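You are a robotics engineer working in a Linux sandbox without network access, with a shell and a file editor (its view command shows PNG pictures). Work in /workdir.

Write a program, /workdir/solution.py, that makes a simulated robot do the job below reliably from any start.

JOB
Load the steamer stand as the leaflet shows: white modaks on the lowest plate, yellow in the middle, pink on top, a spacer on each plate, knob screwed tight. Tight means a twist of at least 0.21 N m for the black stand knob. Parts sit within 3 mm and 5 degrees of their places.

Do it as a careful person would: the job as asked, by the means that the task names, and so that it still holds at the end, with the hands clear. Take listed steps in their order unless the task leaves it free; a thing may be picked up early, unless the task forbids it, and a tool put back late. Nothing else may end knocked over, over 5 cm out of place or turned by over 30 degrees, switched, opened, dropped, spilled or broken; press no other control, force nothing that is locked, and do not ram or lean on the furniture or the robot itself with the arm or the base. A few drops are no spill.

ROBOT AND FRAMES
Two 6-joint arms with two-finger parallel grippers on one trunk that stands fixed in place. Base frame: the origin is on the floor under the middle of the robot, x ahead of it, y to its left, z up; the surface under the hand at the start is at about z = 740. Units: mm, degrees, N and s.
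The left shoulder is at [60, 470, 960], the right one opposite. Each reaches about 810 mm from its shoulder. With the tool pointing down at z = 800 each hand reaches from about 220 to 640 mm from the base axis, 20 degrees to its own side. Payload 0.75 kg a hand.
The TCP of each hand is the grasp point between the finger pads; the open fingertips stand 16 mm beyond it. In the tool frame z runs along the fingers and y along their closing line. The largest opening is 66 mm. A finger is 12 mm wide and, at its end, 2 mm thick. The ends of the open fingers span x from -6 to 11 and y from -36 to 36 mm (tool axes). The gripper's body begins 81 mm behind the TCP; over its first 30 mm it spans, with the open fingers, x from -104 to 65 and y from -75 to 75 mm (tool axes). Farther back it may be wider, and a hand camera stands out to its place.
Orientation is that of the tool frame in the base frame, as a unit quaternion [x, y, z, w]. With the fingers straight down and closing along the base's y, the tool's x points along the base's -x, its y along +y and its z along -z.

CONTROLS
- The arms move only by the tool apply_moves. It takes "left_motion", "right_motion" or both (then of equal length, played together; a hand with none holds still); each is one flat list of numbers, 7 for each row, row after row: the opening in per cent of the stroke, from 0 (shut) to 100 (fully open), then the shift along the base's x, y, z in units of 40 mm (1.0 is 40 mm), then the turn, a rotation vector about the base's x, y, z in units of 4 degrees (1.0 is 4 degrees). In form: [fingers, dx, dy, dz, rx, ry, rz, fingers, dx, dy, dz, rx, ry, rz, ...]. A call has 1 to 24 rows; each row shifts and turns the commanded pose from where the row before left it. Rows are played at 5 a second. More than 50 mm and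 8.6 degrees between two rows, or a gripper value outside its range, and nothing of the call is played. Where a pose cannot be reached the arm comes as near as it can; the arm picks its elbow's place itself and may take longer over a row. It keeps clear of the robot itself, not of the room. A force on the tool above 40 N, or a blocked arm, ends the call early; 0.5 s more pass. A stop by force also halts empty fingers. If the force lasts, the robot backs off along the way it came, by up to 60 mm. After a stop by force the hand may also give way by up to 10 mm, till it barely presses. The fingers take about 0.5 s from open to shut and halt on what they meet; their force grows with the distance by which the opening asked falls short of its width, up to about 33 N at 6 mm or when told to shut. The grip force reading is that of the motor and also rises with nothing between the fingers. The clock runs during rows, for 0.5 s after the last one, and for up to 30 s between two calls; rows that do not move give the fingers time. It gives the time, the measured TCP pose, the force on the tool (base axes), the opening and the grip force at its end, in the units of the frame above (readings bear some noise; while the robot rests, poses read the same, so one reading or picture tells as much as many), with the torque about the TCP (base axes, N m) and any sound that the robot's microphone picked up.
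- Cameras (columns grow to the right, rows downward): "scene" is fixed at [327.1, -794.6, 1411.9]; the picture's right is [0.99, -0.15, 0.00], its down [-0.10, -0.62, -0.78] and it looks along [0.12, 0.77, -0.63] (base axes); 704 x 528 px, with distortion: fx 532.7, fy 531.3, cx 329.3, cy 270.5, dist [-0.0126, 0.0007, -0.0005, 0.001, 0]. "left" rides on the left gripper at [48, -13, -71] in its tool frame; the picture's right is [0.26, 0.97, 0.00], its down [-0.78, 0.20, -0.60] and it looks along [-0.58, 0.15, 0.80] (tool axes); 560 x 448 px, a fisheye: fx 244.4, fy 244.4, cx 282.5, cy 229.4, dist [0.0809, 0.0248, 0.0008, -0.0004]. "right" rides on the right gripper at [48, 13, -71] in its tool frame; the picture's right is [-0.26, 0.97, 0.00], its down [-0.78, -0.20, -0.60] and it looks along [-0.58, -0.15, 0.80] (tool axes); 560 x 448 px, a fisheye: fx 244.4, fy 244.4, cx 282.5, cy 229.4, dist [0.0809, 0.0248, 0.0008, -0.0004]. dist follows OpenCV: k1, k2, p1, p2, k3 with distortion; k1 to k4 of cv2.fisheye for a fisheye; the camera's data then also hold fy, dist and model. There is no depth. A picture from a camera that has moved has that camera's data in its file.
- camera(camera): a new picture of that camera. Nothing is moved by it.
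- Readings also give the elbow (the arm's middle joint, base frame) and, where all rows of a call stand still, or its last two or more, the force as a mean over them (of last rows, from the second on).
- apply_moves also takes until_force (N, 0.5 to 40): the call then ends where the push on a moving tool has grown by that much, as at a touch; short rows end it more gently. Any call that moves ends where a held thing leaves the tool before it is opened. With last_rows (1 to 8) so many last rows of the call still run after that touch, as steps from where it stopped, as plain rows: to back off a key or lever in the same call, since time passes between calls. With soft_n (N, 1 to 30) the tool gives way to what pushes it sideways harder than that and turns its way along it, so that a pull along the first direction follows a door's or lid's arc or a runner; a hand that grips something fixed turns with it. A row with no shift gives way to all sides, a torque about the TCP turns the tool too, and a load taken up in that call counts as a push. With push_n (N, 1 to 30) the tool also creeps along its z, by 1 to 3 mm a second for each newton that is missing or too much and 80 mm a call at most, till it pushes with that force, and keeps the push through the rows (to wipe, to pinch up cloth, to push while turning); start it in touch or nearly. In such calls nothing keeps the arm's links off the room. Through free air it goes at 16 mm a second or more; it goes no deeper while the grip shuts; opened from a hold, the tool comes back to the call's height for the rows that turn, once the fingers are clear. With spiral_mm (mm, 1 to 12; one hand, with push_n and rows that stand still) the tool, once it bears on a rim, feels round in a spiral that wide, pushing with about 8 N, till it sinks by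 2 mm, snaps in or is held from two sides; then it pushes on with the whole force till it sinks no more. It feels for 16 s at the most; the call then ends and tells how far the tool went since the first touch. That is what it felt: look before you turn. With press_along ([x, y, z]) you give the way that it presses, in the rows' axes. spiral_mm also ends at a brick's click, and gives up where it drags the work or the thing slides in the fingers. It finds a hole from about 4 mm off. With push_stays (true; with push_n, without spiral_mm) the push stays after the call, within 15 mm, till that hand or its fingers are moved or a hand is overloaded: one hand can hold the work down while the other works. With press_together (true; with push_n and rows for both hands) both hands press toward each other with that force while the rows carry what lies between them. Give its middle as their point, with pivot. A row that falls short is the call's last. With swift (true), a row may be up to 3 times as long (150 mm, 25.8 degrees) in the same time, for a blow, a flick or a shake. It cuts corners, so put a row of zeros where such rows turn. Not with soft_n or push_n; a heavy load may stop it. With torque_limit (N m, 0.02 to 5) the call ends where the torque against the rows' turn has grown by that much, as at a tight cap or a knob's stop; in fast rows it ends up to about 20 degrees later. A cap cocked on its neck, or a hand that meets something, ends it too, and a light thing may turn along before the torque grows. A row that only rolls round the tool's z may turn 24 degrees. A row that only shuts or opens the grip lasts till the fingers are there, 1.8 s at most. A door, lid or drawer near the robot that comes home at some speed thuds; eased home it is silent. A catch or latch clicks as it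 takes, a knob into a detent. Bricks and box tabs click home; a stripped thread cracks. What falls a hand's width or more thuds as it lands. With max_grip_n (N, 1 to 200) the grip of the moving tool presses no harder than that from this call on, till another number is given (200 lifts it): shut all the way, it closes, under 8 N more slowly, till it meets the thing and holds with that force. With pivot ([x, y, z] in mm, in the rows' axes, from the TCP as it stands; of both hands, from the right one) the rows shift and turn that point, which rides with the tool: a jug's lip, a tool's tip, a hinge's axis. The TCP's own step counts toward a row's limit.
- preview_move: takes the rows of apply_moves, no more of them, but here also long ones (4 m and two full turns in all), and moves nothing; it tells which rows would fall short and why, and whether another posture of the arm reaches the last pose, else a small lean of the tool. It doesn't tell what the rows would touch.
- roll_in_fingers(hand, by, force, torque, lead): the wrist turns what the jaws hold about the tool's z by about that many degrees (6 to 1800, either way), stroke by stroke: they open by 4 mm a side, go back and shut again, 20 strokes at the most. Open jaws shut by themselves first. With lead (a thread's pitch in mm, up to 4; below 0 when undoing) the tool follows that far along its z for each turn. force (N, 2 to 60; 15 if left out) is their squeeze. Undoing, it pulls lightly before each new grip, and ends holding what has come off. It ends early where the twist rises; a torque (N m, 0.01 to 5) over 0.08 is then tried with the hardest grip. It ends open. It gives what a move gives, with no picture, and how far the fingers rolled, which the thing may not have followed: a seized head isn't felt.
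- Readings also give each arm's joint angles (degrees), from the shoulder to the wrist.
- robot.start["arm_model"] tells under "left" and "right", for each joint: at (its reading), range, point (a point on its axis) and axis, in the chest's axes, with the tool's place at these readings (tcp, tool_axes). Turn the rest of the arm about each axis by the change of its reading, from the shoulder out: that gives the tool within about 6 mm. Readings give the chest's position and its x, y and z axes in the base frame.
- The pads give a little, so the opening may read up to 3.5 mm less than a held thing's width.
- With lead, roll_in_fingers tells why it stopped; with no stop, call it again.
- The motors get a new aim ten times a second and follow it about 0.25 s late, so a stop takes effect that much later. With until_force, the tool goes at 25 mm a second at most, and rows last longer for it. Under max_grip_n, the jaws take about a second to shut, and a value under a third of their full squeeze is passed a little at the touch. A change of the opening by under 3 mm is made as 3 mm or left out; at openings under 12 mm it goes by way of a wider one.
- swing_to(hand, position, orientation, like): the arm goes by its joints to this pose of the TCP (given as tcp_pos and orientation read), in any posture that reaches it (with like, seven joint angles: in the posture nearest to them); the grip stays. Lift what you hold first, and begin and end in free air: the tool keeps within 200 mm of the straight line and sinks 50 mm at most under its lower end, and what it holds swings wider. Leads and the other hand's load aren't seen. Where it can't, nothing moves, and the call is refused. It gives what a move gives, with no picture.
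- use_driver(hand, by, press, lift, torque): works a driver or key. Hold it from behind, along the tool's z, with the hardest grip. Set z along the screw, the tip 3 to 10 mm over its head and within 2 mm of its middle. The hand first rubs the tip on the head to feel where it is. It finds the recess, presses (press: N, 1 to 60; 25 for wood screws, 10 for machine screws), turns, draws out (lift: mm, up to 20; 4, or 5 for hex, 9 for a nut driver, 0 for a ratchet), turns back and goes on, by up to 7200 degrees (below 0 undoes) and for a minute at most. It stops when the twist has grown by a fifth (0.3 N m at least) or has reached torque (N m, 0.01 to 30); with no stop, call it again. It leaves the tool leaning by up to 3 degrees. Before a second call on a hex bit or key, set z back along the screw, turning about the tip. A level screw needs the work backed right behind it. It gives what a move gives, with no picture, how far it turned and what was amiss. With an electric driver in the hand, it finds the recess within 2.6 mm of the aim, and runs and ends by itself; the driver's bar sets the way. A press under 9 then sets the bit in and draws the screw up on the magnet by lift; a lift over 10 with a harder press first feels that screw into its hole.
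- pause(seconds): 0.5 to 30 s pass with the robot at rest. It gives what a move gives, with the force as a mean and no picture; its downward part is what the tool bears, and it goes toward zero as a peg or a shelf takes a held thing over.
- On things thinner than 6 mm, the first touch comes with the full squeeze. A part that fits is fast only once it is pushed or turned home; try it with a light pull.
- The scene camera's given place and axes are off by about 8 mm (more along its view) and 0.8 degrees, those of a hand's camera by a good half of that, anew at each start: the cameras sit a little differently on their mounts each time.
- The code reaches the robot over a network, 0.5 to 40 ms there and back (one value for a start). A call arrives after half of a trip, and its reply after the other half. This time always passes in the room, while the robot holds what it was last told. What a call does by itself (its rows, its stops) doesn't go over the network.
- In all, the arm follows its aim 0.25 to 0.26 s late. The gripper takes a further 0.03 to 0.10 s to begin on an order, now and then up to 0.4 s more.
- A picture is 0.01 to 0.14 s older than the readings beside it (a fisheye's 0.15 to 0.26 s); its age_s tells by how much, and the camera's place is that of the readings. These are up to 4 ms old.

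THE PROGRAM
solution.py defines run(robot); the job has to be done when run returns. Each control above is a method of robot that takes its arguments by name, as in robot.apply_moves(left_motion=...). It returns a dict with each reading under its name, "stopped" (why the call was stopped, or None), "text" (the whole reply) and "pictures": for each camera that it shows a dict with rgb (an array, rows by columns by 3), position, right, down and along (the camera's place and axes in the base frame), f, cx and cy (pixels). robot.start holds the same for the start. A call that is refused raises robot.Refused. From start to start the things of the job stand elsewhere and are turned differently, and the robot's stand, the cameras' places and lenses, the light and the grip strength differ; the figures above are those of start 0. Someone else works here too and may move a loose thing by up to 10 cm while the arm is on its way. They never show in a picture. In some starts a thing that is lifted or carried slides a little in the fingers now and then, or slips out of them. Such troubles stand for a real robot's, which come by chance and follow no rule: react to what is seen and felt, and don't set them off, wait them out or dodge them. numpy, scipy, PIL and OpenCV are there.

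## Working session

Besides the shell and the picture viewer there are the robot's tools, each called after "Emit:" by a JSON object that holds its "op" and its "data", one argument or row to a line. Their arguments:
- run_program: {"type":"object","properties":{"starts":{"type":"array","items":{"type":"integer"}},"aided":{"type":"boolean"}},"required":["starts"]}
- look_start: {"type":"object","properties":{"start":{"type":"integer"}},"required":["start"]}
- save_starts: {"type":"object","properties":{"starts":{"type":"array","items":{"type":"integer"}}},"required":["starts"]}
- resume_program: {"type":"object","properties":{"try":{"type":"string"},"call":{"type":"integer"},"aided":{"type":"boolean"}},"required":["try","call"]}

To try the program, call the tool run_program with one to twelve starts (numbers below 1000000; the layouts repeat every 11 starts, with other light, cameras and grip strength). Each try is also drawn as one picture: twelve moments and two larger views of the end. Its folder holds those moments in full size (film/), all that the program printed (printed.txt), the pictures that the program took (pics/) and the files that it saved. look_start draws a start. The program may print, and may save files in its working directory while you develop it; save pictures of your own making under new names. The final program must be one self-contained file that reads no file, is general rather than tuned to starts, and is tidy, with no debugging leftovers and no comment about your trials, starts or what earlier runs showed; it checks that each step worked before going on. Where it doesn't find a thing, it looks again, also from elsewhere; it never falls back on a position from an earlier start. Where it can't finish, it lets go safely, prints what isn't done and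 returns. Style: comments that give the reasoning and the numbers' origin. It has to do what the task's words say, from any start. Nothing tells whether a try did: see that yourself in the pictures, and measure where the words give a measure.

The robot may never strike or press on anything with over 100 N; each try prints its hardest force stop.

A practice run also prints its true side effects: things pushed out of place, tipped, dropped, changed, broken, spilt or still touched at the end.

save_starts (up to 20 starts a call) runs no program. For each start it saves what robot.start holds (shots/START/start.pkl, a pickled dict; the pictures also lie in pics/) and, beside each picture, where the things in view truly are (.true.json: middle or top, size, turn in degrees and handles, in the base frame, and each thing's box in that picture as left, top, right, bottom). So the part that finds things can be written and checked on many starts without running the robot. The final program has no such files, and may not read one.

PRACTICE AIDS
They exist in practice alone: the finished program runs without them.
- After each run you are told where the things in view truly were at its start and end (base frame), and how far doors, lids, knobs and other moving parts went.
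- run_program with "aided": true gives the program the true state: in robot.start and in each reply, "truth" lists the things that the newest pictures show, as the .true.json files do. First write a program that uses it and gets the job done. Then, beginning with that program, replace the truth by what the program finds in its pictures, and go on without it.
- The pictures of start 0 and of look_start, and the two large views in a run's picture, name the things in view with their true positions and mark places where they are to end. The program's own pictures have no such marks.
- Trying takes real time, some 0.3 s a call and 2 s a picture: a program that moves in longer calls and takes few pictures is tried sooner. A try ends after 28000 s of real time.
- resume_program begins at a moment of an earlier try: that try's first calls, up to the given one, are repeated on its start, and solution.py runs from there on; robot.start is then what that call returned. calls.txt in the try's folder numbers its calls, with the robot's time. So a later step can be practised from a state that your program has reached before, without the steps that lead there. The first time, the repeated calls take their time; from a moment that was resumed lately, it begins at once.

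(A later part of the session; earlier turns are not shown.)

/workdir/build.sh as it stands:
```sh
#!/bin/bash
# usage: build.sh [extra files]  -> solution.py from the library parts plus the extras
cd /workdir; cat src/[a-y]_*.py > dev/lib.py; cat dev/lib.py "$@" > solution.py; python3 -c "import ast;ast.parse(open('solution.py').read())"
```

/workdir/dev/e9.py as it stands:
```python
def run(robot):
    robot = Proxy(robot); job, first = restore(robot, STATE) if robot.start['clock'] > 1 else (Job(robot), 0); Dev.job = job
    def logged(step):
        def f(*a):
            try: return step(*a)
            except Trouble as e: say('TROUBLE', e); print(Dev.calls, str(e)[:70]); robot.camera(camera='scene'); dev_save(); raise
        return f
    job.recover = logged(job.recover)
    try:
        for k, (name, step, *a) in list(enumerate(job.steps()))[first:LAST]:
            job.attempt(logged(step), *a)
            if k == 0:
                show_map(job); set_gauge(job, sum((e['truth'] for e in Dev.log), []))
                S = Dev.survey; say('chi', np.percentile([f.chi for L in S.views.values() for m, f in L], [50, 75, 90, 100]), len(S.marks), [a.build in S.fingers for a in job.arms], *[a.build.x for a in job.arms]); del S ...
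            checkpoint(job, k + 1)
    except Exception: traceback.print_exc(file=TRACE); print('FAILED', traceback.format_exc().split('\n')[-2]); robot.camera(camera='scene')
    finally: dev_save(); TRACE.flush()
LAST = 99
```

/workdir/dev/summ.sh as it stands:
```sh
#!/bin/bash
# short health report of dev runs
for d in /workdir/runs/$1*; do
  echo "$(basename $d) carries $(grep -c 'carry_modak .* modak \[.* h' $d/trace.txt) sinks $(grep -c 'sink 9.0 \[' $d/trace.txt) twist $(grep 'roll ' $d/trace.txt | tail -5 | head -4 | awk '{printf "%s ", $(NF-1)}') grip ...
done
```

```bash
cd /workdir; grep -E "inspect fallen|LAID|TROUB|NO FIT|take left|Error|set_aside|^\[[0-9 s]*\] thread|right_sp" runs/046_start101/trace.txt | cut -c1-150 | head -50; echo; grep -B4 -A3 TROUB runs/046_start300/trace.txt | cut -c1-200; grep -E "take left" runs/046_start300/trace.txt; tail -4 runs/046_start300/trace.txt | cut -c1-200; dev/summ.sh 046
```

```text
[61 158s] take left spacer [526.7 385.3 740. ] h-45 t44
[79 204s] LAID [369.7 205.7 740. ]
[79 204s] TROUBLE laid
[94 235s] right_spacers
[97 242s]    inspect fallen spacer [407.7 390.6 740. ] yaw 24 slant 20 seen 1.00 share 0.28 fill 0.55 free 0.86 | est-true [ -5.4 -10.4] z 756.0 tilt 
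[99 246s]    inspect fallen spacer [460.4 310.5 740. ] yaw 44 slant 22 seen 1.00 share 0.25 fill 0.43 free 0.81 | est-true [ -6.9 -12.9] z 756.0 tilt 
[101 249s]    inspect fallen spacer [371.9 203.9 739.6] yaw 66 slant 17 seen 1.00 share 0.73 fill 0.95 free 0.75 | est-true [-0.  -0.5] z 750.0 tilt 9
[101 249s] set_aside knob [345.  330.1 740. ] 
[101 249s] take left knob [345.  330.1 740. ] h-115 t44
[121 287s] thread plate 
[121 287s] right_spacers
[124 294s]    inspect fallen spacer [407.7 388.8 740.1] yaw 38 slant 21 seen 1.00 share 0.31 fill 0.52 free 0.84 | est-true [ -5.4 -12.2] z 756.0 tilt
[126 298s]    inspect fallen spacer [459.9 313.  740.1] yaw 24 slant 21 seen 1.00 share 0.27 fill 0.46 free 0.83 | est-true [ -7.3 -10.4] z 756.0 tilt
[128 301s]    inspect fallen spacer [371.7 203.5 739.2] yaw 66 slant 17 seen 1.00 share 0.73 fill 0.95 free 0.75 | est-true [-0.2 -0.9] z 750.0 tilt 9
[154 363s] take left plate [461.9 168.5 740. ] h3 t52
[183 425s] thread spacer 
[183 425s] right_spacers
[185 430s]    inspect fallen spacer [407.8 392.  740.1] yaw 10 slant 19 seen 1.00 share 0.22 fill 0.50 free 0.85 | est-true [-5.3 -9. ] z 756.0 tilt 0
[187 434s]    inspect fallen spacer [460.9 315.6 740.1] yaw -1 slant 20 seen 1.00 share 0.23 fill 0.50 free 0.83 | est-true [-6.3 -7.7] z 756.0 tilt 0
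[189 437s]    inspect fallen spacer [371.6 203.8 738.8] yaw 68 slant 17 seen 1.00 share 0.75 fill 0.95 free 0.99 | est-true [-0.3 -0.7] z 750.0 tilt 9
[189 437s] set_aside fallen spacer [371.6 203.8 738.8] 
[189 437s] take left fallen spacer [371.6 203.8 738.8] h-100 t50
[215 488s] take left spacer [358.3 201.8 739.4] h-104 t52
[341 742s] thread plate 
[348 755s] take left plate [763.  322.7 740. ] h10 t52
[376 815s] thread spacer 
[382 825s] take left spacer [467.6 323.7 740. ] h55 t52
[501 1075s] thread plate 
[524 1127s] take left plate [652.8 129.6 740. ] h-45 t44
[548 1177s] thread spacer 
[556 1189s] take left spacer [412.  399.8 740. ] h-105 t52
[671 1419s] thread knob 
[677 1430s] take left knob [314.7 339.8 740. ] h-115 t44

[104 266s]    rod -1.11 at -2
[104 266s]  -> locate_rod [311.9 -20.3 740. ]
[104 266s] take left plate [438.9 122.6 739.8] h-10 t52
[108 276s]    sight<take plate NO FIT [438.9 122.6 739.8] | est-true [-49.3  13.3  -0.2] tilt 0
[108 276s] TROUBLE the plate is not where it was
[109 276s] recover
[113 286s] search left
[123 307s] thread plate 
--
[350 753s]    sink 9.0 [ 1.1  0.5 -9.4] F [-2.8, 1.4, -2.2]
[351 758s]    sink 9.0 0.6 [-0.3 -0.3 -7. ] F [-0.6, 1.0, -1.4]
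[352 762s]    sink 14.0 0.6 [  0.4  -0.4 -10.7] F [-0.1, 0.5, -1.1]
[353 762s]    check_hold<enter plate NO FIT [312.  -19.5 916.6] | est-true [-0.4  2.2  3.6] tilt 4
[353 762s] TROUBLE the plate is not in the fingers as it should be
[354 762s] recover
[355 764s]    shut 20.5 33.3 q [-53.  21.  98. -61.  34.  78.]
[360 778s]    sink 7.6 [-0.3 -0.3 -3. ] F [-5.2, -0.3, 1.7]
[63 161s] take left plate [436.4 104.4 740. ] h-83 t44
[104 266s] take left plate [438.9 122.6 739.8] h-10 t52
[139 342s] take left plate [487.7 109.5 740. ] h-70 t52
[174 411s] take left spacer [276.4 176.2 740. ] h-145 t52
[325 709s] take left plate [626.7 385.2 740. ] h-55 t52
[389 839s] take left plate [628.3 385.9 740. ] h-61 t52
[420 901s] take left spacer [414.5 296.6 740. ] h55 t52
[597 1278s] take left plate [695. 123. 740.] h-25 t52
[631 1348s] take left spacer [509.3 334.7 740. ] h-65 t52
[751 1583s] take left knob [489.1 263.8 740. ] h15 t52
[933 1901s]    see_plate<knob_height plate [310.6 -22.6 874.4] lean 0.2 d [-0.9 -1.4  0.1 -0.2  0.  -0.6] holes 22 | est-true [-0.9  0.1  0.4] tilt 0
[933 1901s]    knob_height<tighten knob [310.6 -22.3 926.7] lean 0.3 d [-0.2  0.2 -3.6 -0.1 -0.1 -0. ] seen 1.00 share 0.69 fill 1.00 
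[933 1901s]  -> knob_height 0.37454375817786456
[935 1907s] CHECKPOINT 12 MB 340 cpu 81
046_start101 carries 36 sinks 7 twist 0.36 0.39 0.47 0.47  grip 33.0 knob 7.5 -0.0  worst 4.7 nofit 0 !! 0
046_start300 carries 39 sinks 8 twist 0.43 0.43 0.47 0.52  grip 33.0 knob 8.1 0.4  worst 9.7 nofit 3 !! 0
```

```bash
cd /workdir; ./build.sh; cp solution.py dev/final_b.py; awk 'length>120' solution.py | wc -l; ./build.sh dev/z_dev.py dev/e9.py; cat dev/summ.sh
```

```text
0
#!/bin/bash
# short health report of dev runs
for d in /workdir/runs/$1*; do
  echo "$(basename $d) carries $(grep -c 'carry_modak .* modak \[.* h' $d/trace.txt) sinks $(grep -c 'sink 9.0 \[' $d/trace.txt) twist $(grep 'roll ' $d/trace.txt | tail -5 | head -4 | awk '{printf "%s ", $(NF-1)}') grip $(grep shut $d/trace.txt | tail -1 | awk '{print $5}') knob $(grep '> knob_height' $d/trace.txt | awk '{printf "%.1f ", $NF}') worst $(grep placed $d/trace.txt | sed 's/.*\[\(.*\)\].*/\1/' | awk '{r=sqrt($1*$1+$2*$2); if(r>m)m=r} END {printf "%.1f", m}') nofit $(grep -c 'NO FIT' $d/trace.txt) !! $(grep -c '!!' $d/trace.txt)"
done
```

Emit:
{"op": "run_program", "data": {
  "starts": [306,307,308,309,310,311]
}}

```text
start 306: the program ran to its end; ended at 1614 s after 801 calls; force stops 0; side effects: none; picture: runs/047_start306/film.png
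truly, at the start (base frame, mm): steamer stand foot middle [620.0, -84.0, 840.0], turned -124.0 degrees; steamer plate middle [462.0, 125.0, 750.0], turned -81.0 degrees; brass spacer middle [448.0, 334.0, 756.0], turned 11.0 degrees; white modak middle [456.0, -406.0, 764.0], turned -12.0 degrees; white modak middle [446.0, -262.0, 764.0], turned -86.0 degrees; white modak middle [661.0, -247.0, 764.0], turned -113.0 degrees; white modak middle [666.0, -319.0, 764.0], turned -76.0 degrees; steamer plate middle [680.0, 135.0, 750.0], turned -70.0 degrees; brass spacer middle [497.0, 328.0, 756.0], turned -142.0 degrees; yellow modak middle [671.0, -391.0, 764.0], turned -39.0 degrees; yellow modak middle [594.0, -324.0, 764.0], turned 173.0 degrees; yellow modak middle [527.0, -401.0, 764.0], turned 99.0 degrees; yellow modak middle [590.0, -252.0, 764.0], turned 136.0 degrees; steamer plate middle [717.0, 355.0, 750.0], turned -49.0 degrees; brass spacer middle [390.0, 396.0, 756.0], turned -150.0 degrees; pink modak middle [518.0, -257.0, 764.0], turned 25.0 degrees
truly, at the end (base frame, mm): steamer stand foot middle [307.0, -18.0, 840.0], turned -99.0 degrees; steamer plate middle [307.0, -18.0, 780.0], turned 150.0 degrees; white modak middle [259.0, -29.0, 794.0], turned 38.0 degrees; white modak middle [320.0, -66.0, 794.0], turned -9.0 degrees; steamer plate middle [308.0, -18.0, 832.0], turned -122.0 degrees; brass spacer middle [307.0, -18.0, 910.0], turned -173.0 degrees; yellow modak middle [258.0, -31.0, 846.0], turned 64.0 degrees; yellow modak middle [356.0, -6.0, 846.0], turned 64.0 degrees; yellow modak middle [319.0, -66.0, 846.0], turned 178.0 degrees; steamer plate middle [307.0, -18.0, 884.0], turned -122.0 degrees; pink modak middle [259.0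, -28.0, 897.0], turned 12.0 degrees; pink modak middle [318.0, -67.0, 897.0], turned 145.0 degrees; pink modak middle [357.0, -7.0, 897.0], turned -37.0 degrees; pink modak middle [296.0, 32.0, 897.0], turned -146.0 degrees; black stand knob middle [307.0, -18.0, 939.0], turned 45.0 degrees; steel tray with a banana leaf middle [559.0, -327.0, 744.0], turned -86.0 degrees

start 307: the program ran to its end; ended at 1624 s after 791 calls; force stops 0; side effects: none; picture: runs/047_start307/film.png
truly, at the start (base frame, mm): steamer stand foot middle [391.0, -32.0, 840.0], turned 78.0 degrees; steamer plate middle [457.0, 196.0, 750.0], turned -83.0 degrees; brass spacer middle [506.0, 377.0, 756.0], turned -31.0 degrees; white modak middle [465.0, -369.0, 764.0], turned -14.0 degrees; white modak middle [462.0, -225.0, 764.0], turned -88.0 degrees; white modak middle [677.0, -220.0, 764.0], turned -115.0 degrees; white modak middle [679.0, -292.0, 764.0], turned -78.0 degrees; steamer plate middle [687.0, 168.0, 750.0], turned -81.0 degrees; brass spacer middle [481.0, 427.0, 756.0], turned -110.0 degrees; yellow modak middle [681.0, -363.0, 764.0], turned -41.0 degrees; yellow modak middle [607.0, -293.0, 764.0], turned 171.0 degrees; yellow modak middle [537.0, -367.0, 764.0], turned 97.0 degrees; yellow modak middle [605.0, -221.0, 764.0], turned 134.0 degrees; steamer plate middle [682.0, 405.0, 750.0], turned -36.0 degrees; brass spacer middle [310.0, 202.0, 756.0], turned -57.0 degrees; pink modak middle [533.0, -223.0, 764.0], turned 23.0 degrees
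truly, at the end (base frame, mm): steamer stand foot middle [310.0, -26.0, 840.0], turned 57.0 degrees; steamer plate middle [311.0, -26.0, 780.0], turned 150.0 degrees; brass spacer middle [311.0, -25.0, 910.0], turned -56.0 degrees; white modak middle [263.0, -38.0, 794.0], turned 40.0 degrees; white modak middle [324.0, -73.0, 794.0], turned -16.0 degrees; steamer plate middle [310.0, -26.0, 832.0], turned -124.0 degrees; yellow modak middle [360.0, -17.0, 846.0], turned 72.0 degrees; yellow modak middle [319.0, -76.0, 846.0], turned -165.0 degrees; yellow modak middle [261.0, -35.0, 846.0], turned -144.0 degrees; steamer plate middle [310.0, -25.0, 884.0], turned -32.0 degrees; pink modak middle [322.0, -74.0, 897.0], turned 172.0 degrees; pink modak middle [262.0, -35.0, 897.0], turned 77.0 degrees; pink modak middle [299.0, 23.0, 897.0], turned -83.0 degrees; pink modak middle [359.0, -13.0, 897.0], turned 121.0 degrees; black stand knob middle [310.0, -26.0, 939.0], turned 5.0 degrees; steel tray with a banana leaf middle [571.0, -294.0, 744.0], turned -88.0 degrees
85 the rod is not where it was

start 308: the program ran to its end; ended at 1863 s after 919 calls; force stops 0; side effects: none; picture: runs/047_start308/film.png
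truly, at the start (base frame, mm): steamer stand foot middle [551.0, -63.0, 840.0], turned -96.0 degrees; steamer plate middle [435.0, 147.0, 750.0], turned -78.0 degrees; brass spacer middle [369.0, 281.0, 756.0], turned -13.0 degrees; white modak middle [387.0, -437.0, 764.0], turned 1.0 degrees; white modak middle [345.0, -300.0, 764.0], turned -73.0 degrees; white modak middle [551.0, -236.0, 764.0], turned -100.0 degrees; white modak middle [573.0, -305.0, 764.0], turned -63.0 degrees; steamer plate middle [692.0, 129.0, 750.0], turned -85.0 degrees; brass spacer middle [506.0, 394.0, 756.0], turned 106.0 degrees; yellow modak middle [594.0, -374.0, 764.0], turned -26.0 degrees; yellow modak middle [504.0, -326.0, 764.0], turned -174.0 degrees; yellow modak middle [456.0, -416.0, 764.0], turned 112.0 degrees; yellow modak middle [483.0, -257.0, 764.0], turned 149.0 degrees; steamer plate middle [681.0, 376.0, 750.0], turned 145.0 degrees; brass spacer middle [302.0, 220.0, 756.0], turned 136.0 degrees; pink modak middle [414.0, -278.0, 764.0], turned 38.0 degrees
truly, at the end (base frame, mm): steamer stand foot middle [313.0, -25.0, 840.0], turned -76.0 degrees; steamer plate middle [313.0, -25.0, 780.0], turned 149.0 degrees; white modak middle [326.0, -72.0, 794.0], turned 142.0 degrees; white modak middle [264.0, -37.0, 794.0], turned 45.0 degrees; steamer plate middle [313.0, -24.0, 884.0], turned -35.0 degrees; brass spacer middle [313.0, -24.0, 910.0], turned 140.0 degrees; yellow modak middle [362.0, -13.0, 846.0], turned 70.0 degrees; yellow modak middle [325.0, -72.0, 846.0], turned -91.0 degrees; yellow modak middle [265.0, -36.0, 846.0], turned -73.0 degrees; steamer plate middle [314.0, -25.0, 832.0], turned 59.0 degrees; pink modak middle [362.0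, -16.0, 897.0], turned -160.0 degrees; pink modak middle [305.0, 27.0, 897.0], turned -28.0 degrees; pink modak middle [320.0, -73.0, 897.0], turned -48.0 degrees; pink modak middle [264.0, -32.0, 897.0], turned -22.0 degrees; black stand knob middle [313.0, -25.0, 939.0], turned -131.0 degrees; steel tray with a banana leaf middle [469.0, -337.0, 744.0], turned -73.0 degrees
167 the plate is not in the fingers as it should be
675 the pink modak is not where it was

start 309: the program ran to its end; ended at 1628 s after 805 calls; force stops 0; side effects: none; picture: runs/047_start309/film.png
truly, at the start (base frame, mm): steamer stand foot middle [581.0, -140.0, 840.0], turned -92.0 degrees; steamer plate middle [461.0, 67.0, 750.0], turned -101.0 degrees; brass spacer middle [468.0, 220.0, 756.0], turned 160.0 degrees; white modak middle [446.0, -463.0, 764.0], turned -15.0 degrees; white modak middle [443.0, -319.0, 764.0], turned -89.0 degrees; white modak middle [659.0, -315.0, 764.0], turned -116.0 degrees; white modak middle [660.0, -387.0, 764.0], turned -79.0 degrees; steamer plate middle [671.0, 102.0, 750.0], turned -78.0 degrees; brass spacer middle [377.0, 274.0, 756.0], turned -149.0 degrees; yellow modak middle [662.0, -459.0, 764.0], turned -42.0 degrees; yellow modak middle [588.0, -389.0, 764.0], turned 170.0 degrees; yellow modak middle [518.0, -462.0, 764.0], turned 96.0 degrees; yellow modak middle [587.0, -317.0, 764.0], turned 133.0 degrees; steamer plate middle [666.0, 368.0, 750.0], turned 107.0 degrees; brass spacer middle [519.0, 235.0, 756.0], turned 156.0 degrees; pink modak middle [515.0, -318.0, 764.0], turned 22.0 degrees
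truly, at the end (base frame, mm): steamer stand foot middle [318.0, -22.0, 840.0], turned -63.0 degrees; steamer plate middle [318.0, -22.0, 780.0], turned -124.0 degrees; white modak middle [270.0, -31.0, 794.0], turned -166.0 degrees; white modak middle [329.0, -70.0, 794.0], turned 90.0 degrees; steamer plate middle [318.0, -21.0, 884.0], turned -122.0 degrees; yellow modak middle [269.0, -35.0, 846.0], turned -79.0 degrees; yellow modak middle [328.0, -70.0, 846.0], turned -178.0 degrees; steamer plate middle [318.0, -22.0, 832.0], turned 59.0 degrees; brass spacer middle [318.0, -21.0, 910.0], turned 175.0 degrees; pink modak middle [269.0, -31.0, 897.0], turned 28.0 degrees; pink modak middle [367.0, -9.0, 897.0], turned -122.0 degrees; pink modak middle [328.0, -70.0, 897.0], turned -106.0 degrees; pink modak middle [307.0, 28.0, 897.0], turned -149.0 degrees; black stand knob middle [318.0, -22.0, 939.0], turned -167.0 degrees; steel tray with a banana leaf middle [552.0, -389.0, 744.0], turned -89.0 degrees
365 the yellow modak is not where it was

start 310: the program ran to its end; ended at 1616 s after 789 calls; force stops 0; side effects: none; picture: runs/047_start310/film.png
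truly, at the start (base frame, mm): steamer stand foot middle [448.0, -67.0, 840.0], turned 160.0 degrees; steamer plate middle [458.0, 172.0, 750.0], turned -87.0 degrees; brass spacer middle [407.0, 404.0, 756.0], turned 109.0 degrees; white modak middle [450.0, -427.0, 764.0], turned -18.0 degrees; white modak middle [455.0, -283.0, 764.0], turned -92.0 degrees; white modak middle [671.0, -290.0, 764.0], turned -119.0 degrees; white modak middle [668.0, -362.0, 764.0], turned -82.0 degrees; steamer plate middle [689.0, 114.0, 750.0], turned -75.0 degrees; brass spacer middle [520.0, 390.0, 756.0], turned -3.0 degrees; yellow modak middle [666.0, -434.0, 764.0], turned -45.0 degrees; yellow modak middle [596.0, -360.0, 764.0], turned 167.0 degrees; yellow modak middle [522.0, -429.0, 764.0], turned 93.0 degrees; yellow modak middle [599.0, -288.0, 764.0], turned 130.0 degrees; steamer plate middle [758.0, 330.0, 750.0], turned -79.0 degrees; brass spacer middle [462.0, 327.0, 756.0], turned -130.0 degrees; pink modak middle [527.0, -285.0, 764.0], turned 19.0 degrees
truly, at the end (base frame, mm): steamer stand foot middle [304.0, -24.0, 840.0], turned 151.0 degrees; steamer plate middle [305.0, -24.0, 780.0], turned 153.0 degrees; brass spacer middle [305.0, -24.0, 910.0], turned 174.0 degrees; white modak middle [288.0, 22.0, 794.0], turned 31.0 degrees; white modak middle [257.0, -38.0, 794.0], turned 74.0 degrees; white modak middle [320.0, -71.0, 794.0], turned -5.0 degrees; steamer plate middle [305.0, -24.0, 884.0], turned -124.0 degrees; yellow modak middle [291.0, 24.0, 846.0], turned -95.0 degrees; yellow modak middle [352.0, -12.0, 846.0], turned -151.0 degrees; yellow modak middle [257.0, -37.0, 846.0], turned -87.0 degrees; yellow modak middle [317.0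, -73.0, 846.0], turned -171.0 degrees; steamer plate middle [305.0, -24.0, 832.0], turned 150.0 degrees; pink modak middle [353.0, -14.0, 897.0], turned -179.0 degrees; pink modak middle [296.0, 25.0, 897.0], turned -58.0 degrees; pink modak middle [255.0, -35.0, 897.0], turned -78.0 degrees; pink modak middle [314.0, -74.0, 897.0], turned 27.0 degrees

start 311: the program ran to its end; ended at 1808 s after 889 calls; force stops 0; side effects: none; picture: runs/047_start311/film.png
truly, at the start (base frame, mm): steamer stand foot middle [594.0, -87.0, 840.0], turned 85.0 degrees; steamer plate middle [431.0, 99.0, 750.0], turned -84.0 degrees; brass spacer middle [272.0, 172.0, 756.0], turned -163.0 degrees; white modak middle [470.0, -439.0, 764.0], turned 2.0 degrees; white modak middle [425.0, -303.0, 764.0], turned -72.0 degrees; white modak middle [631.0, -236.0, 764.0], turned -99.0 degrees; white modak middle [653.0, -304.0, 764.0], turned -62.0 degrees; steamer plate middle [689.0, 116.0, 750.0], turned -86.0 degrees; brass spacer middle [412.0, 291.0, 756.0], turned -117.0 degrees; yellow modak middle [675.0, -372.0, 764.0], turned -25.0 degrees; yellow modak middle [585.0, -326.0, 764.0], turned -173.0 degrees; yellow modak middle [538.0, -417.0, 764.0], turned 113.0 degrees; yellow modak middle [562.0, -258.0, 764.0], turned 150.0 degrees; steamer plate middle [626.0, 376.0, 750.0], turned -86.0 degrees; brass spacer middle [509.0, 327.0, 756.0], turned -164.0 degrees; pink modak middle [494.0, -280.0, 764.0], turned 39.0 degrees
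truly, at the end (base frame, mm): steamer stand foot middle [308.0, -24.0, 840.0], turned 109.0 degrees; steamer plate middle [308.0, -25.0, 780.0], turned -120.0 degrees; white modak middle [260.0, -38.0, 794.0], turned 63.0 degrees; white modak middle [322.0, -72.0, 794.0], turned 46.0 degrees; steamer plate middle [308.0, -24.0, 884.0], turned 158.0 degrees; yellow modak middle [316.0, -74.0, 846.0], turned -96.0 degrees; yellow modak middle [259.0, -33.0, 846.0], turned -74.0 degrees; yellow modak middle [358.0, -16.0, 846.0], turned -72.0 degrees; steamer plate middle [307.0, -24.0, 832.0], turned -125.0 degrees; brass spacer middle [308.0, -24.0, 910.0], turned 170.0 degrees; pink modak middle [328.0, -70.0, 897.0], turned 116.0 degrees; pink modak middle [353.0, -4.0, 897.0], turned -75.0 degrees; pink modak middle [262.0, -44.0, 897.0], turned 122.0 degrees; pink modak middle [287.0, 22.0, 897.0], turned -112.0 degrees; black stand knob middle [308.0, -24.0, 939.0], turned -75.0 degrees; steel tray with a banana leaf middle [550.0, -338.0, 744.0], turned -72.0 degrees
166 the white modak is not where it was
```

```bash
cd /workdir && ls && cat dev/summ.sh && dev/summ.sh 047
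```

```text
build.sh
dev
pics
runs
shots
solution.py
src
start0
v
#!/bin/bash
# short health report of dev runs
for d in /workdir/runs/$1*; do
  echo "$(basename $d) carries $(grep -c 'carry_modak .* modak \[.* h' $d/trace.txt) sinks $(grep -c 'sink 9.0 \[' $d/trace.txt) twist $(grep 'roll ' $d/trace.txt | tail -5 | head -4 | awk '{printf "%s ", $(NF-1)}') grip $(grep shut $d/trace.txt | tail -1 | awk '{print $5}') knob $(grep '> knob_height' $d/trace.txt | awk '{printf "%.1f ", $NF}') worst $(grep placed $d/trace.txt | sed 's/.*\[\(.*\)\].*/\1/' | awk '{r=sqrt($1*$1+$2*$2); if(r>m)m=r} END {printf "%.1f", m}') nofit $(grep -c 'NO FIT' $d/trace.txt) !! $(grep -c '!!' $d/trace.txt)"
done
047_start306 carries 45 sinks 7 twist 0.38 0.42 0.44 0.46  grip 31.0 knob 7.1 -0.4  worst 2.8 nofit 1 !! 0
047_start307 carries 36 sinks 9 twist 0.42 0.42 0.49 0.53  grip 33.0 knob 7.2 -0.5  worst 1.7 nofit 1 !! 0
047_start308 carries 43 sinks 15 twist 0.39 0.40 0.47 0.53  grip 31.5 knob 6.5 -1.0  worst 2.1 nofit 2 !! 0
047_start309 carries 40 sinks 7 twist 0.33 0.30 0.41 0.55  grip 24.9 knob 7.4 0.1  worst 2.0 nofit 2 !! 0
047_start310 carries 39 sinks 7 twist 0.40 0.39 0.48 0.55  grip 32.7 knob 7.0 -0.6  worst 2.1 nofit 1 !! 0
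047_start311 carries 43 sinks 7 twist 0.40 0.42 0.48 0.50  grip 32.4 knob 7.2 -0.3  worst 2.3 nofit 2 !! 0
```

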